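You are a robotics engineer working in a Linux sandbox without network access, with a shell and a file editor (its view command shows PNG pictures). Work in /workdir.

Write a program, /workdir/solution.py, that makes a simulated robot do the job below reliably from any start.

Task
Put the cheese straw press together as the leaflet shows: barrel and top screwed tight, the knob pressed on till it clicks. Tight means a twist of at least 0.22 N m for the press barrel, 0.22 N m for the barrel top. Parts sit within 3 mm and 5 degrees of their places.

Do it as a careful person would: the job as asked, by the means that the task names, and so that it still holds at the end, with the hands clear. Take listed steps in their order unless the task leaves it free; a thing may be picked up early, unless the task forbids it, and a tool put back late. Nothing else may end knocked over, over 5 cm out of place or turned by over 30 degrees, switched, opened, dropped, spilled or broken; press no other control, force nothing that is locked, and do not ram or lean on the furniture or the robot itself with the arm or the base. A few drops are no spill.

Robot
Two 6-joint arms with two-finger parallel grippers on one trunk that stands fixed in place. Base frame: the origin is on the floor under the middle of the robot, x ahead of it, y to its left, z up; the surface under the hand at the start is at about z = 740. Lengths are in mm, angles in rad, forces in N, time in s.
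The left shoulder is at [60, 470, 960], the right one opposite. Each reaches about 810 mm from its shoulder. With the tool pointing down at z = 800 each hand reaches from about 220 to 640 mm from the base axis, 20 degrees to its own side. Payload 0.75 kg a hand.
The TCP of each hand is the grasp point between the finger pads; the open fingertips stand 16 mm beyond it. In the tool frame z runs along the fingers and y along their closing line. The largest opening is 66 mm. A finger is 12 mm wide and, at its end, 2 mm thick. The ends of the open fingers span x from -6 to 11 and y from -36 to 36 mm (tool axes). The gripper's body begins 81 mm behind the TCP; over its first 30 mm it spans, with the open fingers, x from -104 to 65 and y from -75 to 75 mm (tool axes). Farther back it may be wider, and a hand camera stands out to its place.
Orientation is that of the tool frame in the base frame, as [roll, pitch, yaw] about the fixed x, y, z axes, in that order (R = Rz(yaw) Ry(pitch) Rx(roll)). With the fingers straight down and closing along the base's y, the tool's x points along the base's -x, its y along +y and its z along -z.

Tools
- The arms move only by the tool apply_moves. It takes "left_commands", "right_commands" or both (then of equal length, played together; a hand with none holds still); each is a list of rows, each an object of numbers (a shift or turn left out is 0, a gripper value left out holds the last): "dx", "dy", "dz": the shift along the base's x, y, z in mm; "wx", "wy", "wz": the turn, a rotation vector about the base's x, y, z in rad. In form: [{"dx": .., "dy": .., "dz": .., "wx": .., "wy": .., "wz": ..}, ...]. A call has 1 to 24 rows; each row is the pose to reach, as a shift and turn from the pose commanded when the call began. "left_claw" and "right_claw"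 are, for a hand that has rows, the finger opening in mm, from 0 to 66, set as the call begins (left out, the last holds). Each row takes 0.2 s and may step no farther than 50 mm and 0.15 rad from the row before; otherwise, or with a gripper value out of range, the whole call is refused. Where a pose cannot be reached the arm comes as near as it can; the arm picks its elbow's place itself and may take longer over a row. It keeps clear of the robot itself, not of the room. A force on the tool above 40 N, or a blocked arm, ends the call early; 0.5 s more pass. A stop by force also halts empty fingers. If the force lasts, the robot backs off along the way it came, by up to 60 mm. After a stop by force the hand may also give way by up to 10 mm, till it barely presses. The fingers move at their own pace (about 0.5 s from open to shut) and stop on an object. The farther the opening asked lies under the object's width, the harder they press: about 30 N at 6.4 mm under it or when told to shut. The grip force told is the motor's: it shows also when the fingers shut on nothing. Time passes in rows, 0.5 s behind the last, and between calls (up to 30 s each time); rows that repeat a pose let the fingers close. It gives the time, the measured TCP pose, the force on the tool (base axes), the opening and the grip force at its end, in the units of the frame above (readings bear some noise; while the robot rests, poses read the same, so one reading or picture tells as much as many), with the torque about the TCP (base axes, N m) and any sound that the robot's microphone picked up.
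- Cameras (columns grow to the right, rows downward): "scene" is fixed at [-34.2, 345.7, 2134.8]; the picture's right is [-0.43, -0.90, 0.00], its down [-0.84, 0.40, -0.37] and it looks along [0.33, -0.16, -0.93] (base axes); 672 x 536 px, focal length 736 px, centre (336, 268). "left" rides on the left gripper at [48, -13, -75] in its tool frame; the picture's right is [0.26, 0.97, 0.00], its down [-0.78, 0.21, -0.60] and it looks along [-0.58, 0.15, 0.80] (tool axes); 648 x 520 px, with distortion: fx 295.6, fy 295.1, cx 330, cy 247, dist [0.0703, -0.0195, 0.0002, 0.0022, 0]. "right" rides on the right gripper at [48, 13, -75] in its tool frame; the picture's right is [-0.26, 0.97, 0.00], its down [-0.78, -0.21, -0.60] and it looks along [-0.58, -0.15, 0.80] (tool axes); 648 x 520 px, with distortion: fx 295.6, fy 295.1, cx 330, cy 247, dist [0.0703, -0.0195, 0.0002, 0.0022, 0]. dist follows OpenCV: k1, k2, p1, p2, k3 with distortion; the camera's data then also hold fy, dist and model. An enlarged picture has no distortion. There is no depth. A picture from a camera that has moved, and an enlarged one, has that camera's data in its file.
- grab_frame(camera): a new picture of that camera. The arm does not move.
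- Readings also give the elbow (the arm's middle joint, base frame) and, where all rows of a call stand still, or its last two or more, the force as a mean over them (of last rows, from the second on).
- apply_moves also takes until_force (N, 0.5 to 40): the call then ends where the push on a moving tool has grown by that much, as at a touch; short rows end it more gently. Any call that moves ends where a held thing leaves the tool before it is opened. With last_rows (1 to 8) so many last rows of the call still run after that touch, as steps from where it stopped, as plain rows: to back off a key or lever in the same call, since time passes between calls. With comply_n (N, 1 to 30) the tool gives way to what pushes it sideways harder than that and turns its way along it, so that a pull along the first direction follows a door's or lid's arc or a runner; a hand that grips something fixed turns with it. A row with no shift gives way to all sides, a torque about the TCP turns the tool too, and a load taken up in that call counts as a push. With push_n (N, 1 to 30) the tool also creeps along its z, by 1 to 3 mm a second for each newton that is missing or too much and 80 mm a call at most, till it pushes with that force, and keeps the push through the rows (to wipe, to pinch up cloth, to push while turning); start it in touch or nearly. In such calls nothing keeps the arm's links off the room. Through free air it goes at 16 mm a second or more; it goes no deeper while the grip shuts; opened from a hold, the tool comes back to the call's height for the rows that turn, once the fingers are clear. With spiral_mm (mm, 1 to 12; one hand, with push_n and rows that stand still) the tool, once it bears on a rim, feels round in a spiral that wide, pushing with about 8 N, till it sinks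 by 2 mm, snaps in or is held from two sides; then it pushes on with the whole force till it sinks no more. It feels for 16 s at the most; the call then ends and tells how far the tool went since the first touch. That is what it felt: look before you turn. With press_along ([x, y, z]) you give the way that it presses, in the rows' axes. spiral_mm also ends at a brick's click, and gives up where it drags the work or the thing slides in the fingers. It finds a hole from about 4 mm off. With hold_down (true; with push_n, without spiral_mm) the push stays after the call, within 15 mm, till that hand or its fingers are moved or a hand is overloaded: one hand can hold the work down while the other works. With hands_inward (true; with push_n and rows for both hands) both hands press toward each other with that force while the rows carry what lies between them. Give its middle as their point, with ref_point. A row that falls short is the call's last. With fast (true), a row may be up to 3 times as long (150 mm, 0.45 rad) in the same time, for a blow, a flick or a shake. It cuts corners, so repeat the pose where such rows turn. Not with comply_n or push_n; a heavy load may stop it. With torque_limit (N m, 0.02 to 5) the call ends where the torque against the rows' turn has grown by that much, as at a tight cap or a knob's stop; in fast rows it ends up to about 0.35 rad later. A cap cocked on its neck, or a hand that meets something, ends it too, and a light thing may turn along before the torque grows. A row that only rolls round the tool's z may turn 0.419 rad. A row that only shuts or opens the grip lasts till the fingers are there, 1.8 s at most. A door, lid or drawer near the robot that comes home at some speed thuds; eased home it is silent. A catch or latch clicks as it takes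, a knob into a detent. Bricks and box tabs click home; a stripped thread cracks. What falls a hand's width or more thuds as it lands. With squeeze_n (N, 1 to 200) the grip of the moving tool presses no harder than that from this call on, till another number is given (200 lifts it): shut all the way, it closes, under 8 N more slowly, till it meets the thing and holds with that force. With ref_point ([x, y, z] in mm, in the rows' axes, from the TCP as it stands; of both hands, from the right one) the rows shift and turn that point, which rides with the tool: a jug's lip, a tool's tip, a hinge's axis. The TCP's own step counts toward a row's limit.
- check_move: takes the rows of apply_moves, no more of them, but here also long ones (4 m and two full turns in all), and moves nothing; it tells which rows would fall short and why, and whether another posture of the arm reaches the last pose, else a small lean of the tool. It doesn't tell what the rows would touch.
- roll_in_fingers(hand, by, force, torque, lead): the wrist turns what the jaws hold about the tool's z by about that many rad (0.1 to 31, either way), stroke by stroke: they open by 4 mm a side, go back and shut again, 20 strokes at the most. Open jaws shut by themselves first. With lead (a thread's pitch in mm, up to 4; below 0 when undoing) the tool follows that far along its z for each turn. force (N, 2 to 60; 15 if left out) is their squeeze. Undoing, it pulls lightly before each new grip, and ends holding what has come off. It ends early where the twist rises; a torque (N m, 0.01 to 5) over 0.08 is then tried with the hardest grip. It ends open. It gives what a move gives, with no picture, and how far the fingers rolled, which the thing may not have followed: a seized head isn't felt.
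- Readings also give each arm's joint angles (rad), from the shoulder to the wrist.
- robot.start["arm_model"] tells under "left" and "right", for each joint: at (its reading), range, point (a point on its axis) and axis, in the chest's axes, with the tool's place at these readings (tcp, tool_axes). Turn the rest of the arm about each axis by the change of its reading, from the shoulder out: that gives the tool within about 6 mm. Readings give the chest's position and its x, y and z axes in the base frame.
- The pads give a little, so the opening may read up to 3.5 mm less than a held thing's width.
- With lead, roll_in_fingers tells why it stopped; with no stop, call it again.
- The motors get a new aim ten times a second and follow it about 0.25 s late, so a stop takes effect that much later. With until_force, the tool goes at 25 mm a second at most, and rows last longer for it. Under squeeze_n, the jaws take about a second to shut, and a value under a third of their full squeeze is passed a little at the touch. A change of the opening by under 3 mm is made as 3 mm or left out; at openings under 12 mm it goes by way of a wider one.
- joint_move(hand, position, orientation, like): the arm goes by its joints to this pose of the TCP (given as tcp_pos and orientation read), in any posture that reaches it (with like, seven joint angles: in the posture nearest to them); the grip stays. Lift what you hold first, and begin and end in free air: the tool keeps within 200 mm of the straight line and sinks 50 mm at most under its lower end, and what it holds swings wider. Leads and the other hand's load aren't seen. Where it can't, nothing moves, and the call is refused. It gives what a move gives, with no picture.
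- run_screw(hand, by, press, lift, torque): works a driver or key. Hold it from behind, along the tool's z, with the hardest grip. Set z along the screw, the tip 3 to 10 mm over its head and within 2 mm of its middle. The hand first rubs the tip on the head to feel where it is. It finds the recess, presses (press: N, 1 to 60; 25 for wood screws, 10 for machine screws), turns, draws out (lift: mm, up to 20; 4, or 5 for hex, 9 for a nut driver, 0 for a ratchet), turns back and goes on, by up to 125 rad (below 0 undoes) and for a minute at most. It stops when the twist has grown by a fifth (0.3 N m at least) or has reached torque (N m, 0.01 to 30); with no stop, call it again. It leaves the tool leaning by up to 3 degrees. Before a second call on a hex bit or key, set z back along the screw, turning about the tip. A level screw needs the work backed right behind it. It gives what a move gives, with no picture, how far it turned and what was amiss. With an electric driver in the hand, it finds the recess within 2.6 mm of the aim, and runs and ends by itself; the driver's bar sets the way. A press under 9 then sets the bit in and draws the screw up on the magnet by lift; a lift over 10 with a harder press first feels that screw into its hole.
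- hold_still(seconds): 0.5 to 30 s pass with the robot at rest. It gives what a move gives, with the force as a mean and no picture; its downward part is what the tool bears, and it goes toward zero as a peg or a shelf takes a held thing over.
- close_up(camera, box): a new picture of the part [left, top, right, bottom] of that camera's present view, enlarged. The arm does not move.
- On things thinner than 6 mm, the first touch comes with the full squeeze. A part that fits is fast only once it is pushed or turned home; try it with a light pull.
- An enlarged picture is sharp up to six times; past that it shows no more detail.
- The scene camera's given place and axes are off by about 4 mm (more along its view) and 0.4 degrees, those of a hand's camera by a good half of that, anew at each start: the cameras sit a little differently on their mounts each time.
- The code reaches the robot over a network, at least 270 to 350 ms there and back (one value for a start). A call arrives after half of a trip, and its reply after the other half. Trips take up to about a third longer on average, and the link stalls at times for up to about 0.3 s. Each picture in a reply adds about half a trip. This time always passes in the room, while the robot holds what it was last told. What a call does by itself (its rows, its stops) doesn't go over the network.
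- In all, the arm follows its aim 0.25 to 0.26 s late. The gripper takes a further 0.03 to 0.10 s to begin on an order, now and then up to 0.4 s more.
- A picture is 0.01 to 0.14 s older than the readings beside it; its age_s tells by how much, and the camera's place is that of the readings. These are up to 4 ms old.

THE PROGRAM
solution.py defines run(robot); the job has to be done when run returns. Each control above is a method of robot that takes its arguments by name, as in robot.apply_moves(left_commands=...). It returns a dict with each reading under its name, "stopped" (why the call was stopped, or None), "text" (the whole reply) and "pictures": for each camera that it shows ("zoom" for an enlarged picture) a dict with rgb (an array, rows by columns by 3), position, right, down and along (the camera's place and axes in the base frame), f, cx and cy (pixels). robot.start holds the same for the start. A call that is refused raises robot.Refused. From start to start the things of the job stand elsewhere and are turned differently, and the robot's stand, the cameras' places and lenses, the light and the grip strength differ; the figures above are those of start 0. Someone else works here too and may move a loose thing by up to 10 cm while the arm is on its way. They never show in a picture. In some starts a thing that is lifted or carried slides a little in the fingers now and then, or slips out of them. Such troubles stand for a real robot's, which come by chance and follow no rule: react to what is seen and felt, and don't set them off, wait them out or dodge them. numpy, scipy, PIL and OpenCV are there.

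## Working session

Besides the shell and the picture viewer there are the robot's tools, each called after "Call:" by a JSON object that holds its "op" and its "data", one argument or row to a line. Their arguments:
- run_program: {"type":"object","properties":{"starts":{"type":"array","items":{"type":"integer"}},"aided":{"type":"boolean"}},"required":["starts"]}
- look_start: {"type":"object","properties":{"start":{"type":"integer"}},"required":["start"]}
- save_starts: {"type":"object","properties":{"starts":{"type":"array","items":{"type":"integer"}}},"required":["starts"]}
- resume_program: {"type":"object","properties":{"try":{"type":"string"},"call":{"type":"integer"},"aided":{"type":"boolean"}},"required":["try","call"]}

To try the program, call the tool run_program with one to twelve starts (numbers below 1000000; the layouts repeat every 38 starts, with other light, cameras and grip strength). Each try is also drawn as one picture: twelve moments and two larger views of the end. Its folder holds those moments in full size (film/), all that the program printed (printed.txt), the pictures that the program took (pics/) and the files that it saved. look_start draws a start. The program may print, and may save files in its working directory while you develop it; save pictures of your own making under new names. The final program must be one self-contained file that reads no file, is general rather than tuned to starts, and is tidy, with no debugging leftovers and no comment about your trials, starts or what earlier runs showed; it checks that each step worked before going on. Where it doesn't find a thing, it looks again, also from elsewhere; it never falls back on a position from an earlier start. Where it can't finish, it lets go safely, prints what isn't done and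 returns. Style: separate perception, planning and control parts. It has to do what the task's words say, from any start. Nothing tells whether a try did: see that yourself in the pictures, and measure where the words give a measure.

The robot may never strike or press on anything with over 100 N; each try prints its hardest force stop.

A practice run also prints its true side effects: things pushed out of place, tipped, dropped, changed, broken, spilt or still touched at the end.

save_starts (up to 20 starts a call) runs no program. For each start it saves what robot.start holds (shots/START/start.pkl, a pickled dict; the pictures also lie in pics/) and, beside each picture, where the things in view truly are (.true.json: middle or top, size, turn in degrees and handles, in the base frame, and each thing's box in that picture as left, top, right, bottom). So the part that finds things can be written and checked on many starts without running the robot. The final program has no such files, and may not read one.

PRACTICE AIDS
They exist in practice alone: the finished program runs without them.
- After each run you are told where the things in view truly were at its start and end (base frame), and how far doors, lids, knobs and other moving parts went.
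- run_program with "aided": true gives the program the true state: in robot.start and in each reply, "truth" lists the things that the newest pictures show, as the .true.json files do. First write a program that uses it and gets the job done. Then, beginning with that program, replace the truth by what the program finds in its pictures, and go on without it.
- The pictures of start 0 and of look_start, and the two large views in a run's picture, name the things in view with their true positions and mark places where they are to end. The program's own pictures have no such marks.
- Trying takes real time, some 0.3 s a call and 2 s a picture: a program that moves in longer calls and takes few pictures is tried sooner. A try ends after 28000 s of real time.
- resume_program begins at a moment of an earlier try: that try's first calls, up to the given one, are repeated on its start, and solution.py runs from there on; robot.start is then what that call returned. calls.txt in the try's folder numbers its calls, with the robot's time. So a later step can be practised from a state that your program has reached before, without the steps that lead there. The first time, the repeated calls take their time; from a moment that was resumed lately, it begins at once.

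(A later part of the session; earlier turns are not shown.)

View /workdir/pics/a.png

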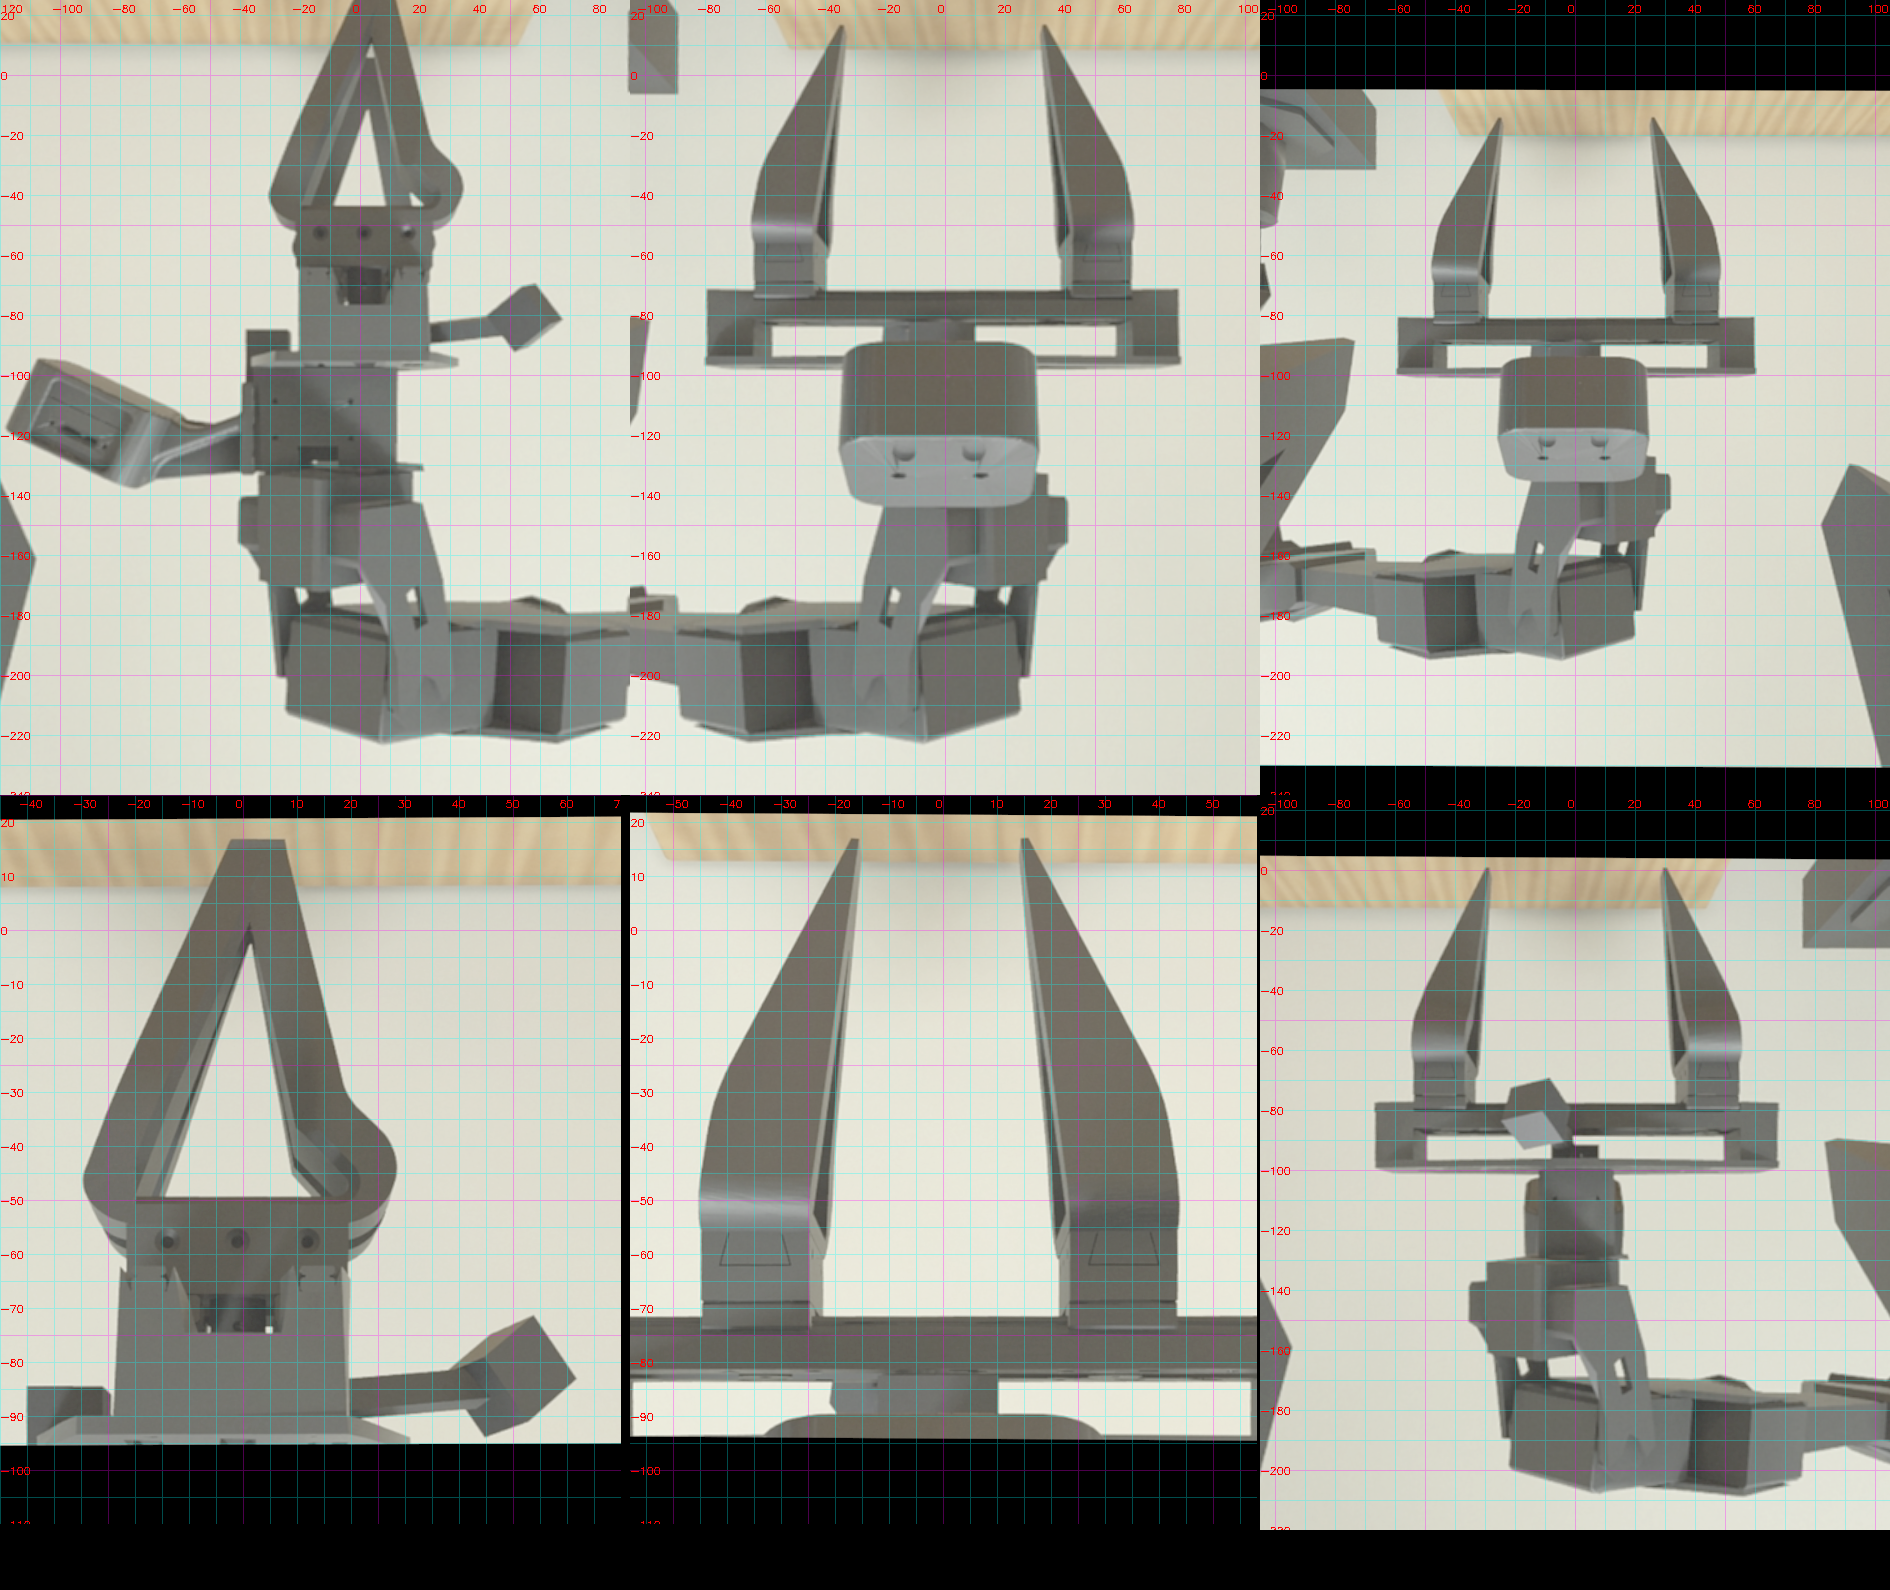

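```bash
cd /workdir; ls; ls src dev runs; wc -l src/* dev/*.py
```

```text
dev
pics
runs
shots
solution.py
src
start0
dev:
__pycache__
cal
cal1.pkl
cal1.py
cal2.py
cal3.pkl
cal3.py
cal4.pkl
cal4.py
cal5.py
cal6.py
cal7.py
chk.py
exp.py
fr.py
fr2.py
lib0.py
load.py
sheet.py
t.py

runs:
002_start0
003_start0
004_start18
005_start0
005_start18
005_start5
006_start0
006_start18
006_start5
007_start0
007_start18
007_start5
008_start0
008_start18
009_start0
009_start18
009_start5
010_start0
010_start18

src:
00_geometry.py
10_kinematics.py
30_views.py
35_calibration.py
60_control.py
  130 src/00_geometry.py
   96 src/10_kinematics.py
   97 src/30_views.py
  176 src/35_calibration.py
  171 src/60_control.py
   58 dev/cal1.py
   44 dev/cal2.py
   21 dev/cal3.py
   10 dev/cal4.py
   44 dev/cal5.py
   45 dev/cal6.py
   13 dev/cal7.py
    9 dev/chk.py
   45 dev/exp.py
   18 dev/fr.py
    8 dev/fr2.py
   75 dev/lib0.py
   17 dev/load.py
   11 dev/sheet.py
   13 dev/t.py
 1101 total
```

```bash
cd /workdir; cat src/00_geometry.py src/10_kinematics.py src/30_views.py
```

```text
"""Assemble the cheese straw press with two arms.

The file has four parts: geometry and models, perception, planning and control, followed by the
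job itself.  Lengths are in mm, angles in rad, and poses are 4 x 4 matrices in the base frame.
"""
import itertools
import math

import cv2
import numpy as np
from scipy.optimize import least_squares
from scipy.spatial import ConvexHull

cv2.setNumThreads(1)

HANDS = ("left", "right")
UP = np.array([0.0, 0.0, 1.0])
TABLE_Z = 740.0


class Trouble(Exception):
    """A step did not work out; the message says what was seen or felt."""


# ======================================================================================
# Geometry
# ======================================================================================

def norm(v):
    return math.sqrt(float(np.dot(v, v)))


def unit(v):
    v = np.asarray(v, float)
    return v / max(norm(v), 1e-12)


def angle_between(a, b):
    return math.acos(min(1.0, max(-1.0, float(unit(a) @ unit(b)))))


def heading(azimuth):
    return np.array([math.cos(azimuth), math.sin(azimuth), 0.0])


def rotation(vector):
    return cv2.Rodrigues(np.asarray(vector, float))[0]


def rotation_vector(matrix):
    skew = 0.5 * np.array([matrix[2, 1] - matrix[1, 2], matrix[0, 2] - matrix[2, 0],
                           matrix[1, 0] - matrix[0, 1]])
    sine, cosine = norm(skew), 0.5 * (np.trace(matrix[:3, :3]) - 1.0)
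    if sine < 1e-4 and cosine < 0:
        return cv2.Rodrigues(np.ascontiguousarray(matrix[:3, :3]))[0].ravel()
    return skew * (math.atan2(sine, cosine) / sine if sine > 1e-9 else 1.0)


def rot_y(angle):
    c, s = math.cos(angle), math.sin(angle)
    return np.array([[c, 0.0, s], [0.0, 1.0, 0.0], [-s, 0.0, c]])


def rot_z(angle):
    c, s = math.cos(angle), math.sin(angle)
    return np.array([[c, -s, 0.0], [s, c, 0.0], [0.0, 0.0, 1.0]])


def turn_onto(a, b):
    """The smallest rotation that takes direction a to direction b."""
    axis = np.cross(a, b)
    if norm(axis) < 1e-9:
        axis = np.cross(a, [1.0, 0.0, 0.0] if abs(a[0]) < 0.9 else [0.0, 1.0, 0.0])
    return rotation(unit(axis) * angle_between(a, b))


def pose(position=(0.0, 0.0, 0.0), axes=None):
    result = np.eye(4)
    result[:3, 3] = position
    if axes is not None:
        result[:3, :3] = axes
    return result


def inverse(frame):
    return pose(-frame[:3, :3].T @ frame[:3, 3], frame[:3, :3].T)


def transform(frame, points):
    return np.asarray(points, float) @ frame[:3, :3].T + frame[:3, 3]


def shifted(frame, shift):
    return pose(frame[:3, 3] + shift, frame[:3, :3])


def nudge(step):
    """The pose given by three shifts and a rotation vector."""
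    return pose(step[:3], rotation(step[3:6]))


def difference(a, b):
    """Shift and rotation vector, in base axes, that lead from pose a to pose b."""
    return np.concatenate([b[:3, 3] - a[:3, 3], rotation_vector(b[:3, :3] @ a[:3, :3].T)])


def blend(a, b, share):
    step = difference(a, b) * share
    return pose(a[:3, 3] + step[:3], rotation(step[3:]) @ a[:3, :3])


def from_rpy(rpy):
    return rot_z(rpy[2]) @ rot_y(rpy[1]) @ rotation([rpy[0], 0.0, 0.0])


def to_rpy(axes):
    return [math.atan2(axes[2, 1], axes[2, 2]), math.asin(min(1.0, max(-1.0, -axes[2, 0]))),
            math.atan2(axes[1, 0], axes[0, 0])]


def orthonormal(axes):
    left, _, right = np.linalg.svd(np.asarray(axes, float))
    return left @ right


def tool_axes(azimuth, tilt=0.0, roll=0.0):
    """Fingers leaning from straight down towards the azimuth; at roll 0 the camera trails."""
    return rot_z(azimuth) @ rot_y(math.pi - tilt) @ rot_z(roll)


# ======================================================================================
# Models: the arms
# ======================================================================================

class Kinematics:
    """One arm: where its joint readings put the tool, given the errors of its build."""

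    UPPER_ARM = np.array([59.55, 0.0, 300.0])
    FOREARM = 300.0
    HAND = 199.8
    REAL_JOINTS = [0, 1, 3, 4, 5, 6]

    def __init__(self, start, hand):
        model = start["arm_model"][hand]
        chest = np.round(start["chest position"], 0)
        self.read_stand = pose(chest + model["point"][1])
        self.sense = float(np.sign(model["axis"][0][2]))
        self.low, self.high = np.array(model["range"])[self.REAL_JOINTS].T
        tool = pose(chest + model["tcp"], orthonormal(np.array(model["tool_axes"]).T))
        self.read_mount = inverse(tool) @ picture_pose(start["pictures"][hand])
        self.set_errors(np.zeros(18))

    def set_errors(self, errors):
        """Six joint offsets, the arm's place on the trunk and the camera's place on its mount."""
        self.offset = errors[:6]
        self.stand = self.read_stand @ nudge(errors[6:12])
        self.shoulder = self.stand[:3, 3]
        self.mount = self.read_mount @ nudge(errors[12:18])

    def chain(self, joints):
        """The six joint axes, the elbow, the wrist and the tool's pose."""
        q = joints + self.offset
        waist = self.stand[:3, :3] @ rot_z(self.sense * q[0])
        upper = waist @ rot_y(q[1])
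        fore = upper @ rot_y(q[2])
        rolled = fore @ rot_z(self.sense * q[3])
        tool = rolled @ rot_y(q[4]) @ rot_z(self.sense * q[5])
        elbow = self.shoulder + upper @ self.UPPER_ARM
        wrist = elbow + fore[:, 2] * self.FOREARM
        axes = np.array([self.sense * waist[:, 2], waist[:, 1], waist[:, 1], self.sense * fore[:, 2],
                         rolled[:, 1], self.sense * tool[:, 2]])
        return axes, elbow, wrist, pose(wrist + tool[:, 2] * self.HAND, tool)

    def forward(self, joints):
        return self.chain(joints)[3]

    def jacobian(self, joints, point=None):
        axes, elbow, wrist, tool = self.chain(joints)
        point = tool[:3, 3] if point is None else point
        pivots = np.array([self.shoulder, self.shoulder, elbow, wrist, wrist, wrist])
        return np.vstack([np.cross(axes, point - pivots).T, axes.T])

    def weight_torques(self, joints):
        """What the arm's own weight puts on each joint, in N m."""
        axes, elbow, wrist, tool = self.chain(joints)
        pivots = np.array([self.shoulder, self.shoulder, elbow, wrist, wrist, wrist])
        masses = ((1, 0.79, 0.32 * self.shoulder + 0.68 * elbow), (2, 0.73, 0.37 * elbow + 0.63 * wrist),
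                  (5, 0.72, wrist + 112.0 * tool[:3, 2]))
        torques = np.zeros(6)
        for last, mass, place in masses:
            torques[:last + 1] += (9.81e-3 * mass * np.cross(axes, place - pivots) @ -UP)[:last + 1]
        return torques

    def solve(self, tool, near=None):
        """Joints for a pose with the elbow up, whatever their ranges; None if it is too far."""
        tool = inverse(self.stand) @ tool
        reach = tool[:3, 3] - tool[:3, 2] * self.HAND
        upper, span = norm(self.UPPER_ARM), norm(reach)
        if not 20.0 < span < upper + self.FOREARM - 0.01:
            return None
        crank = math.atan2(self.UPPER_ARM[0], self.UPPER_ARM[2])
        waist = math.atan2(reach[1], reach[0])
        lift = (math.atan2(math.hypot(reach[0], reach[1]), reach[2]) - crank
                - math.acos((upper ** 2 + span ** 2 - self.FOREARM ** 2) / (2 * upper * span)))
        bend = math.pi + crank - math.acos(
            (upper ** 2 + self.FOREARM ** 2 - span ** 2) / (2 * upper * self.FOREARM))
        m = (rot_z(waist) @ rot_y(lift + bend)).T @ tool[:3, :3]
        side = -1.0 if near is not None and near[4] + self.offset[4] < 0 else 1.0
        joints = np.array([self.sense * waist, lift, bend,
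                           self.sense * math.atan2(side * m[1, 2], side * m[0, 2]),
                           side * math.acos(min(1.0, max(-1.0, m[2, 2]))),
                           self.sense * math.atan2(side * m[2, 1], -side * m[2, 0])]) - self.offset
        if near is not None:
            joints[[3, 5]] += 2 * math.pi * np.round((near[[3, 5]] - joints[[3, 5]]) / (2 * math.pi))
        return joints

    def room(self, joints):
        """How far each joint is from the nearer end of its range."""
        return np.minimum(joints - self.low, self.high - joints)


def picture_pose(picture):
    axes = np.stack([picture["right"], picture["down"], picture["along"]], axis=1)
    return pose(picture["position"], orthonormal(axes))


# ======================================================================================
# Perception: pictures
# ======================================================================================

class View:
    """An undistorted picture and the best known pose of the camera that took it."""

    def __init__(self, picture, camera, nominal=None, joints=None):
        self.rgb = np.asarray(picture["rgb"], np.uint8)
        self.size = np.array(self.rgb.shape[1::-1])
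        self.focal = float(picture["f"])
        self.centre = np.array([picture["cx"], picture["cy"]]) - 0.5
        self.camera = camera
        self.joints = joints
        self.read_frame = picture_pose(picture)
        self.frame = self.read_frame
        self.tool = None
        if nominal is not None:
            self.drift = inverse(nominal.forward(joints) @ nominal.read_mount) @ self.read_frame
            self.drift = nominal.read_mount @ self.drift @ inverse(nominal.read_mount)
        self.screens = []
        self._shades = {}

    @property
    def eye(self):
        return self.frame[:3, 3]

    def project(self, points, frame=None):
        frame = self.frame if frame is None else frame
        local = (np.asarray(points, float) - frame[:3, 3]) @ frame[:3, :3]
        depth = np.maximum(local[..., 2:], 1e-3)
        return local[..., :2] / depth * self.focal + self.centre

    def rays(self, pixels, frame=None):
        frame = self.frame if frame is None else frame
        flat = (np.asarray(pixels, float) - self.centre) / self.focal
        return flat @ frame[:3, :2].T + frame[:3, 2]

    def on_plane(self, pixels, origin, normal, frame=None):
        frame = self.frame if frame is None else frame
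        rays = self.rays(pixels, frame)
        return frame[:3, 3] + rays * ((origin - frame[:3, 3]) @ normal / (rays @ normal))[..., None]

    def inside(self, pixels, border=0.0):
        return np.all((pixels >= border) & (pixels <= self.size - 1 - border), axis=-1)

    def scale_at(self, point):
        """Pixels per mm."""
        return self.focal / max(float((point - self.eye) @ self.frame[:3, 2]), 1.0)

    def shades(self, level=0):
        """The picture on a scale where a step counts alike in light and shade, halved level times."""
        if level not in self._shades:
            if level == 0:
                self._shades[0] = np.log(self.rgb.astype(np.float32) + 25.0)
            else:
                self._shades[level] = cv2.pyrDown(self.shades(level - 1))
        return self._shades[level]


def sample(image, pixels, border=cv2.BORDER_REPLICATE):
    """The image's values at a two-dimensional array of pixel positions."""
    grid = np.ascontiguousarray(np.clip(pixels, -3e4, 3e4), np.float32)
    return cv2.remap(image, grid, None, cv2.INTER_LINEAR, borderMode=border)


def place_view(view, kin):
    """Correct a hand camera's read pose by the arm's known errors."""
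    view.tool = kin.forward(view.joints) @ view.drift
    view.frame = view.tool @ kin.mount


def lens_of(picture):
    matrix = np.array([[picture["f"], 0.0, picture["cx"] - 0.5],
                       [0.0, picture.get("fy", picture["f"]), picture["cy"] - 0.5], [0.0, 0.0, 1.0]])
    return matrix, np.asarray(picture.get("dist", np.zeros(5)), float)


def undistorted(picture):
    matrix, distortion = lens_of(picture)
    square = matrix.copy()
    square[1, 1] = square[0, 0]
    return dict(picture, rgb=cv2.undistort(np.asarray(picture["rgb"], np.uint8), matrix, distortion, None, square))


def zoom_box(picture, points, margin):
    """The part of a camera's view that holds points given in the camera's frame."""
    size = np.array(np.shape(picture["rgb"])[1::-1], float)
    depth = np.maximum(points[:, 2:], 20.0)
    flat = np.clip(np.vstack([points[:, :2] - margin, points[:, :2] + margin]) / np.vstack([depth, depth]), -1.3, 1.3)
    pixels = cv2.projectPoints(np.c_[flat, np.ones(len(flat))], np.zeros(3), np.zeros(3), *lens_of(picture))[0][:, 0]
    low, high = np.clip(pixels.min(axis=0), 0, size), np.clip(pixels.max(axis=0), 0, size)
    span = size * np.clip(np.max((high - low) / size), 1 / 6, 1.0)
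    corner = np.clip((low + high - span) / 2, 0, size - span)
    return [int(round(v)) for v in (*corner, *(corner + span))]
```

```bash
cd /workdir; cat src/35_calibration.py src/60_control.py
```

```text
# ======================================================================================
# Perception: calibrating the arms and cameras on the leaflet's print
# ======================================================================================

LEAFLET_WIDTH, LEAFLET_LENGTH, LEAFLET_DEPTH = 420.0, 305.0, 195.0
LEAFLET_LEAN = math.radians(30.0)
ARM_SPREAD = np.array([0.015, 0.007, 0.007, 0.04, 0.035, 0.045] + [2.5, 2.5, 1.5, 0.006, 0.006, 0.001]
                      + [2.2, 2.2, 3.5] + [0.004] * 3)
SCENE_SPREAD = np.array([4.0, 4.0, 8.0, 0.007, 0.007, 0.007])
VIEW_SPREAD = np.array([0.12] * 3 + [0.0003] * 3)


def leaflet_frame(x, y, yaw=0.0, lean=LEAFLET_LEAN):
    """Origin in the middle of the foot; x to the reader's right, y up the page, z to the reader."""
    back = heading(yaw)
    right, up = np.cross(back, UP), back * math.sin(lean) + UP * math.cos(lean)
    return pose([x, y, TABLE_Z], np.stack([right, up, np.cross(right, up)], axis=1))


def page_grid(sheet, left, right, bottom, top, step=1.0):
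    u, v = np.meshgrid(np.arange(left, right, step), np.arange(top, bottom, -step))
    return transform(sheet, np.stack([u, v, np.zeros_like(u)], axis=-1))


def page_picture(view, grid):
    """The grey picture as it falls on the page, with its light evened out."""
    gray = cv2.cvtColor(view.rgb, cv2.COLOR_RGB2GRAY)
    gray = sample(gray, view.project(grid)).astype(np.float32)
    paper = cv2.GaussianBlur(cv2.dilate(gray, np.ones((15, 15), np.uint8)), (0, 0), 9)
    return np.clip(230.0 * gray / np.maximum(paper, 60.0), 0, 255).astype(np.uint8)


def guess_leaflet(view):
    """Where a page that faces the robot holds the most print in the scene picture."""
    best = (-1.0, None)
    for x in np.arange(560.0, 800.0, 30.0):
        grid = page_grid(leaflet_frame(x, 200.0), -750, 750, 0, LEAFLET_LENGTH, 2.0)
        page = page_picture(view, grid).astype(np.float32)
        ink = (np.abs(page - cv2.GaussianBlur(page, (0, 0), 2)) > 12) & view.inside(view.project(grid))
        energy = np.convolve(ink.sum(axis=0), np.ones(int(LEAFLET_WIDTH / 2)), "same")
        if energy.max() > best[0]:
            best = (energy.max(), leaflet_frame(x, grid[0, int(energy.argmax()), 1]))
    return best[1]


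def band_pass(gray, blur):
    gray = gray.astype(np.float32)
    return cv2.GaussianBlur(gray, (0, 0), blur) - cv2.GaussianBlur(gray, (0, 0), 5.0)


def follow_patches(first, second, corners, half=12, reach=4):
    """Where the patches round the first image's corners lie in the second, and how alike they are."""
    moved, likeness = corners.copy(), np.zeros(len(corners))
    for k, (u, v) in enumerate(corners.astype(int)):
        wide = half + reach
        score = cv2.matchTemplate(second[v - wide:v + wide + 1, u - wide:u + wide + 1],
                                  first[v - half:v + half + 1, u - half:u + half + 1], cv2.TM_CCOEFF_NORMED)
        row, column = np.unravel_index(score.argmax(), score.shape)
        if 0 < row < 2 * reach and 0 < column < 2 * reach:
            s = score[row - 1:row + 2, column - 1:column + 2].astype(float)
            twist = (s[0, 0] + s[2, 2] - s[0, 2] - s[2, 0]) / 4
            curve = np.array([[s[1, 0] + s[1, 2] - 2 * s[1, 1], twist], [twist, s[0, 1] + s[2, 1] - 2 * s[1, 1]]])
            if np.linalg.eigvalsh(curve)[1] < -0.01:
                slope = np.array([s[1, 2] - s[1, 0], s[2, 1] - s[0, 1]]) / 2
                moved[k] += np.array([column, row]) - reach - np.linalg.solve(curve, slope)
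                likeness[k] = s[1, 1]
    return moved, likeness


def match_print(reference, views, sheet):
    """Corners of the print in the reference view, and where each other view shows them."""
    grid = page_grid(sheet, -330, 330, -70, LEAFLET_LENGTH + 70)
    sift, matcher = cv2.SIFT_create(1200), cv2.BFMatcher()
    master = page_picture(reference, grid)
    master_keys, master_marks = sift.detectAndCompute(master, None)
    soft_master = band_pass(master, 1.7)
    corners = cv2.goodFeaturesToTrack(soft_master, 240, 0.01, 12, blockSize=11).reshape(-1, 2)
    corners = corners[np.all((corners > 20) & (corners < np.array(master.shape[::-1]) - 20), axis=1)]

    def to_pixels(view, spots):
        return view.project(sample(grid.astype(np.float32), spots[None])[0])

    matches = []
    for view in views:
        page = page_picture(view, grid)
        keys, marks = sift.detectAndCompute(page, None)
        if marks is None or len(keys) < 20:
            continue
        pairs = [a for a, b in matcher.knnMatch(master_marks, marks, 2) if a.distance < 0.8 * b.distance]
        if len(pairs) < 15:
            continue
        warp, agree = cv2.findHomography(np.float32([master_keys[p.queryIdx].pt for p in pairs]),
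                                         np.float32([keys[p.trainIdx].pt for p in pairs]), cv2.RANSAC, 3.0)
        if warp is None or agree.sum() < 15:
            continue
        aligned = cv2.warpPerspective(page, warp, page.shape[::-1], flags=cv2.INTER_LINEAR | cv2.WARP_INVERSE_MAP)
        moved, likeness = follow_patches(soft_master, band_pass(aligned, 1.3), corners)
        pixels = to_pixels(view, cv2.perspectiveTransform(moved[None], warp)[0])
        good = np.flatnonzero((likeness > 0.85) & view.inside(pixels, 8))
        if len(good) < 30:
            continue
        agree = cv2.findHomography(corners[good], moved[good], cv2.RANSAC, 1.0)[1].ravel() > 0
        if agree.sum() >= 25:
            matches.append((view, to_pixels(reference, corners[good[agree]]), pixels[good[agree]]))
    return matches


def calibrate(reference, matches, kins, sheet):
    """Set the arms' errors so that all views agree on a flat page.

    Returns the scene camera's correction, the page's frame and the misfit that is left (pixels).
    """
    spread = np.concatenate([ARM_SPREAD, ARM_SPREAD, SCENE_SPREAD, [80.0, 0.3, 0.0005]]
                            + [VIEW_SPREAD] * len(matches))
    errors_of = {"left": slice(0, 18), "right": slice(18, 36)}
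    shared = 45

    def unpack(scaled):
        values = scaled * spread
        for hand in HANDS:
            kins[hand].set_errors(values[errors_of[hand]])
        page = leaflet_frame(sheet[0, 3] + values[42], sheet[1, 3], values[43], LEAFLET_LEAN + values[44])
        return nudge(values[36:42]), page, values[shared:].reshape(-1, 6)

    def misfits(scaled):
        scene_error, page, slack = unpack(scaled)
        result = []
        for (view, seen_first, seen), own in zip(matches, slack):
            place_view(view, kins[view.camera])
            spots = reference.on_plane(seen_first, page[:3, 3], page[:3, 2], reference.read_frame @ scene_error)
            result.append((view.project(spots, view.frame @ nudge(own)) - seen).ravel())
        return np.concatenate(result)

    starts = np.cumsum([0] + [2 * len(m[2]) for m in matches])
    scaled = np.zeros(len(spread))
    for noise in (20.0, 5.0, 1.0, 0.3, 0.2, 0.2, 0.2):
        misfit = misfits(scaled)
        jacobian = np.zeros((len(misfit), len(scaled)))
        for k in range(shared + 6):
            columns = [k] if k < shared else list(range(k, len(scaled), 6))
            probe = scaled.copy()
            probe[columns] += 1e-3
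            change = (misfits(probe) - misfit) / 1e-3
            if k < shared:
                jacobian[:, k] = change
            else:
                for index, column in enumerate(columns):
                    jacobian[starts[index]:starts[index + 1], column] = change[starts[index]:starts[index + 1]]
        weight = 1.0 / (noise ** 2 + misfit ** 2 / 4.0)
        trust = np.ones(len(scaled))
        trust[shared:] = np.repeat(1.0 / np.maximum(1.0, np.sum(scaled[shared:].reshape(-1, 6) ** 2, axis=1) / 12.0), 6)
        scaled -= np.linalg.solve(jacobian.T @ (jacobian * weight[:, None]) + np.diag(trust),
                                  jacobian.T @ (weight * misfit) + trust * scaled)
    misfit = float(np.median(np.abs(misfits(scaled))))
    scene_error, page, slack = unpack(scaled)
    return scene_error, page, misfit, slack


def centre_leaflet(sheet, views):
    """Slide the page's frame sideways onto the pale band that the leaflet makes above the table."""
    grid = page_grid(sheet, -450, 450, 10, 110, 2.0)
    votes, counts = np.zeros(grid.shape[1]), np.full(grid.shape[1], 1e-6)
    for view in views:
        pixels = view.project(grid)
        colour = sample(view.rgb, pixels).astype(np.float32) + 10.0
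        seen = view.inside(pixels) & (colour.max(axis=2) > 80)
        if seen[:, 180:270].mean() < 0.3:
            continue
        blueness = np.log(colour[..., 2] / colour[..., 0])
        paper = np.percentile(blueness[:, 180:270][seen[:, 180:270]], 60)
        votes += (seen & (blueness > paper - 0.2)).sum(axis=0)
        counts += seen.sum(axis=0)
    score = np.convolve(votes / counts, np.ones(int(LEAFLET_WIDTH / 2)), "same")
    return shifted(sheet, sheet[:3, 0] * (2.0 * int(score.argmax()) - 450.0))


# ======================================================================================
# Control: the arms
# ======================================================================================

ROW_KEYS = ("dx", "dy", "dz", "wx", "wy", "wz")
STIFFNESS = np.array([43.0, 265.0, 227.0, 10.4, 37.0, 10.4])
FAST, BRISK, SLOW, CREEP = (40.0, 0.125), (22.0, 0.08), (8.0, 0.04), (2.0, 0.012)


class Arm:
    """One arm's readings and its aim, which has to lead the soft joints by their sag and friction."""

    def __init__(self, rig, hand):
        self.rig, self.hand = rig, hand
        self.nominal = Kinematics(rig.robot.start, hand)
        self.kin = Kinematics(rig.robot.start, hand)
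        self.held = None
        self.friction_trim = np.zeros(6)
        self.read(rig.robot.start)
        self.lose_aim()

    def read(self, reply):
        rough = np.array(reply[self.hand + "_joint angles"])[Kinematics.REAL_JOINTS]
        read = pose(reply[self.hand + "_tcp_pos"], from_rpy(reply[self.hand + "_orientation"]))
        weight = np.array([0.01] * 3 + [1.0] * 3)
        self.joints = rough + np.linalg.lstsq(
            np.vstack([self.nominal.jacobian(rough) * weight[:, None], np.eye(6)]),
            np.concatenate([difference(self.nominal.forward(rough), read) * weight, np.zeros(6)]), rcond=None)[0]
        self.force = np.array(reply.get(self.hand + "_mean force", reply[self.hand + "_ft_force"]))
        self.torque = np.array(reply[self.hand + "_torque"])
        self.opening = reply[self.hand + "_opening"]
        self.grip = reply[self.hand + "_finger_force"]

    @property
    def tool(self):
        return self.kin.forward(self.joints)

    def lose_aim(self):
        """After a stop the aim is known only as far as the readings tell."""
        self.aim = self.joints + self.lead(self.joints, np.zeros(6))
        self.doubt = np.array([0.008, 0.015, 0.01, 0.008, 0.008, 0.01]) ** 2

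    def lead(self, joints, direction):
        """How far the aim has to lie ahead of joints that move in this direction."""
        load = self.kin.weight_torques(joints)
        sag = np.array([0.0, -0.005 - 0.0026 * load[1], -0.0055, -0.012 * load[3], 0.0015 - 0.011 * load[4], 0.0])
        friction = np.array([0.0025, 0.006 + 0.002 * abs(load[1]), 0.0075, 0.0028, 0.0036, 0.0028])
        return sag + (friction + self.friction_trim) * direction

    def strain(self, joints, force, point=None):
        """The further lead with which the tool pushes with a force (N) at a point."""
        return self.kin.jacobian(joints, point)[:3].T @ np.asarray(force, float) / 1000.0 / STIFFNESS

    def send(self, aims, claw=None, **options):
        """Play aims as rows, with more rows where a step is too long; tells why it stopped, if it did."""
        poses = [self.nominal.forward(self.aim)]
        steps = [self.aim]
        for aim in aims:
            step = difference(poses[-1], self.nominal.forward(aim))
            count = int(max(norm(step[:3]) / 47.0, norm(step[3:]) / 0.145)) + 1
            steps += list(np.linspace(steps[-1], aim, count + 1)[1:])
            poses += [self.nominal.forward(q) for q in steps[-count:]]
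        if claw is not None:
            options[self.hand + "_claw"] = float(np.clip(claw, 0.0, 66.0))
        for first in range(0, len(steps) - 1, 24):
            rows = [dict(zip(ROW_KEYS, map(float, difference(poses[first], p)))) for p in poses[first + 1:first + 25]]
            reply = self.rig.call("apply_moves", **{self.hand + "_commands": rows}, **options)
            if reply["stopped"]:
                self.lose_aim()
                return reply["stopped"]
            self.aim = steps[first + len(rows)]
        return None

    def pace_path(self, path, pace):
        """Joints along a path, one for each row, gathering and losing speed gently."""
        poses = [self.nominal.forward(q) for q in path]
        steps = [difference(a, b) for a, b in zip(poses, poses[1:])]
        cost = [max(norm(s[:3]) / pace[0], norm(s[3:]) / pace[1], np.abs(b - a).max() / (1.5 * pace[1]), 1e-6)
                for s, a, b in zip(steps, path, path[1:])]
        along = np.concatenate([[0.0], np.cumsum(cost)])
        for count in itertools.count(1):
            speeds = np.minimum(1.0, np.minimum(0.5 * np.arange(1, count + 1), 0.3 * np.arange(count, 0, -1)))
            if speeds.sum() >= along[-1]:
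                marks = np.cumsum(speeds) * along[-1] / speeds.sum()
                return np.array([np.interp(marks, along, column) for column in np.array(path).T]).T

    def follow(self, path, pace=FAST, claw=None, rest=2, free=True, push=None, **options):
        """Take the joints along a path from where they are; in free air, learn from where they end."""
        begin = self.joints
        rows = self.pace_path([begin] + list(path), pace)
        direction, turning_point, aims = np.zeros(6), begin.copy(), []
        for joints in rows:
            moved = joints - turning_point
            fresh = np.abs(moved) > 0.0015
            direction[fresh] = np.sign(moved[fresh])
            turning_point[fresh] = joints[fresh]
            aims.append(joints + self.lead(joints, direction) + (0.0 if push is None else self.strain(joints, push)))
        stopped = self.send(aims + aims[-1:] * rest, claw, **options)
        if stopped is None and free and rest > 0:
            self.learn(rows[-1] - self.joints, direction, np.abs(rows[-1] - begin))
        return stopped

    def learn(self, shortfall, direction, travel):
        """Book what the joints fell short by on the aim, and a little of it on their friction."""
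        self.doubt += (0.0005 + 0.003 * np.minimum(travel.max() / 0.3, 1.0)) ** 2
        sliding = (travel > 0.012) & (self.doubt < 0.006 ** 2)
        gain = self.doubt / (self.doubt + np.where(travel > 0.012, 0.0022, 0.008) ** 2)
        self.aim = self.aim - gain * shortfall
        self.doubt *= 1.0 - gain
        self.friction_trim = np.clip(self.friction_trim + 0.12 * sliding * direction * shortfall, -0.002, 0.004)

    def straight(self, goal, begin=None):
        """Joints along the straight way to a pose."""
        joints = self.joints if begin is None else begin
        first = self.kin.forward(joints)
        step = difference(first, goal)
        count = int(max(norm(step[:3]) / 10.0, norm(step[3:]) / 0.06)) + 1
        path = []
        for k in range(count):
            joints = self.kin.solve(blend(first, goal, (k + 1) / count), joints)
            if joints is None or self.kin.room(joints).min() < 0.0:
                raise Trouble("the %s hand cannot go straight on from here" % self.hand)
            path.append(joints)
        return path

    def glide(self, goal, pace=BRISK, **options):
        return self.follow(self.straight(goal), pace, **options)

    def set_claw(self, opening, **options):
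        rows = 2 + int(abs(self.opening - opening) / 25.0)
        return self.send([self.joints + self.lead(self.joints, np.zeros(6))] * rows, opening, **options)


class Rig:
    """The link to the robot: its arms, its cameras and its microphone."""

    def __init__(self, robot):
        self.robot = robot
        self.arms = {hand: Arm(self, hand) for hand in HANDS}
        self.scene_error = np.eye(4)
        self.reply = robot.start

    def call(self, tool, **arguments):
        self.reply = getattr(self.robot, tool)(**arguments)
        for arm in self.arms.values():
            arm.read(self.reply)
        return self.reply

    def camera_frame(self, camera):
        if camera == "scene":
            return picture_pose(self.robot.start["pictures"]["scene"]) @ self.scene_error
        return self.arms[camera].tool @ self.arms[camera].kin.mount

    def look(self, camera, points=None, margin=0.0):
        """A picture, enlarged to take in just these points and a margin (mm) round them."""
        lens = self.robot.start["pictures"][camera]
        if points is None:
            picture = undistorted(self.robot.grab_frame(camera=camera)["pictures"][camera])
        else:
            box = zoom_box(lens, transform(inverse(self.camera_frame(camera)), np.atleast_2d(points)), margin)
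            picture = self.robot.close_up(camera=camera, box=box)["pictures"]["zoom"]
        if camera == "scene":
            view = View(picture, camera)
            view.frame = view.read_frame @ self.scene_error
        else:
            arm = self.arms[camera]
            view = View(picture, camera, arm.nominal, arm.joints)
            place_view(view, arm.kin)
        return view
```

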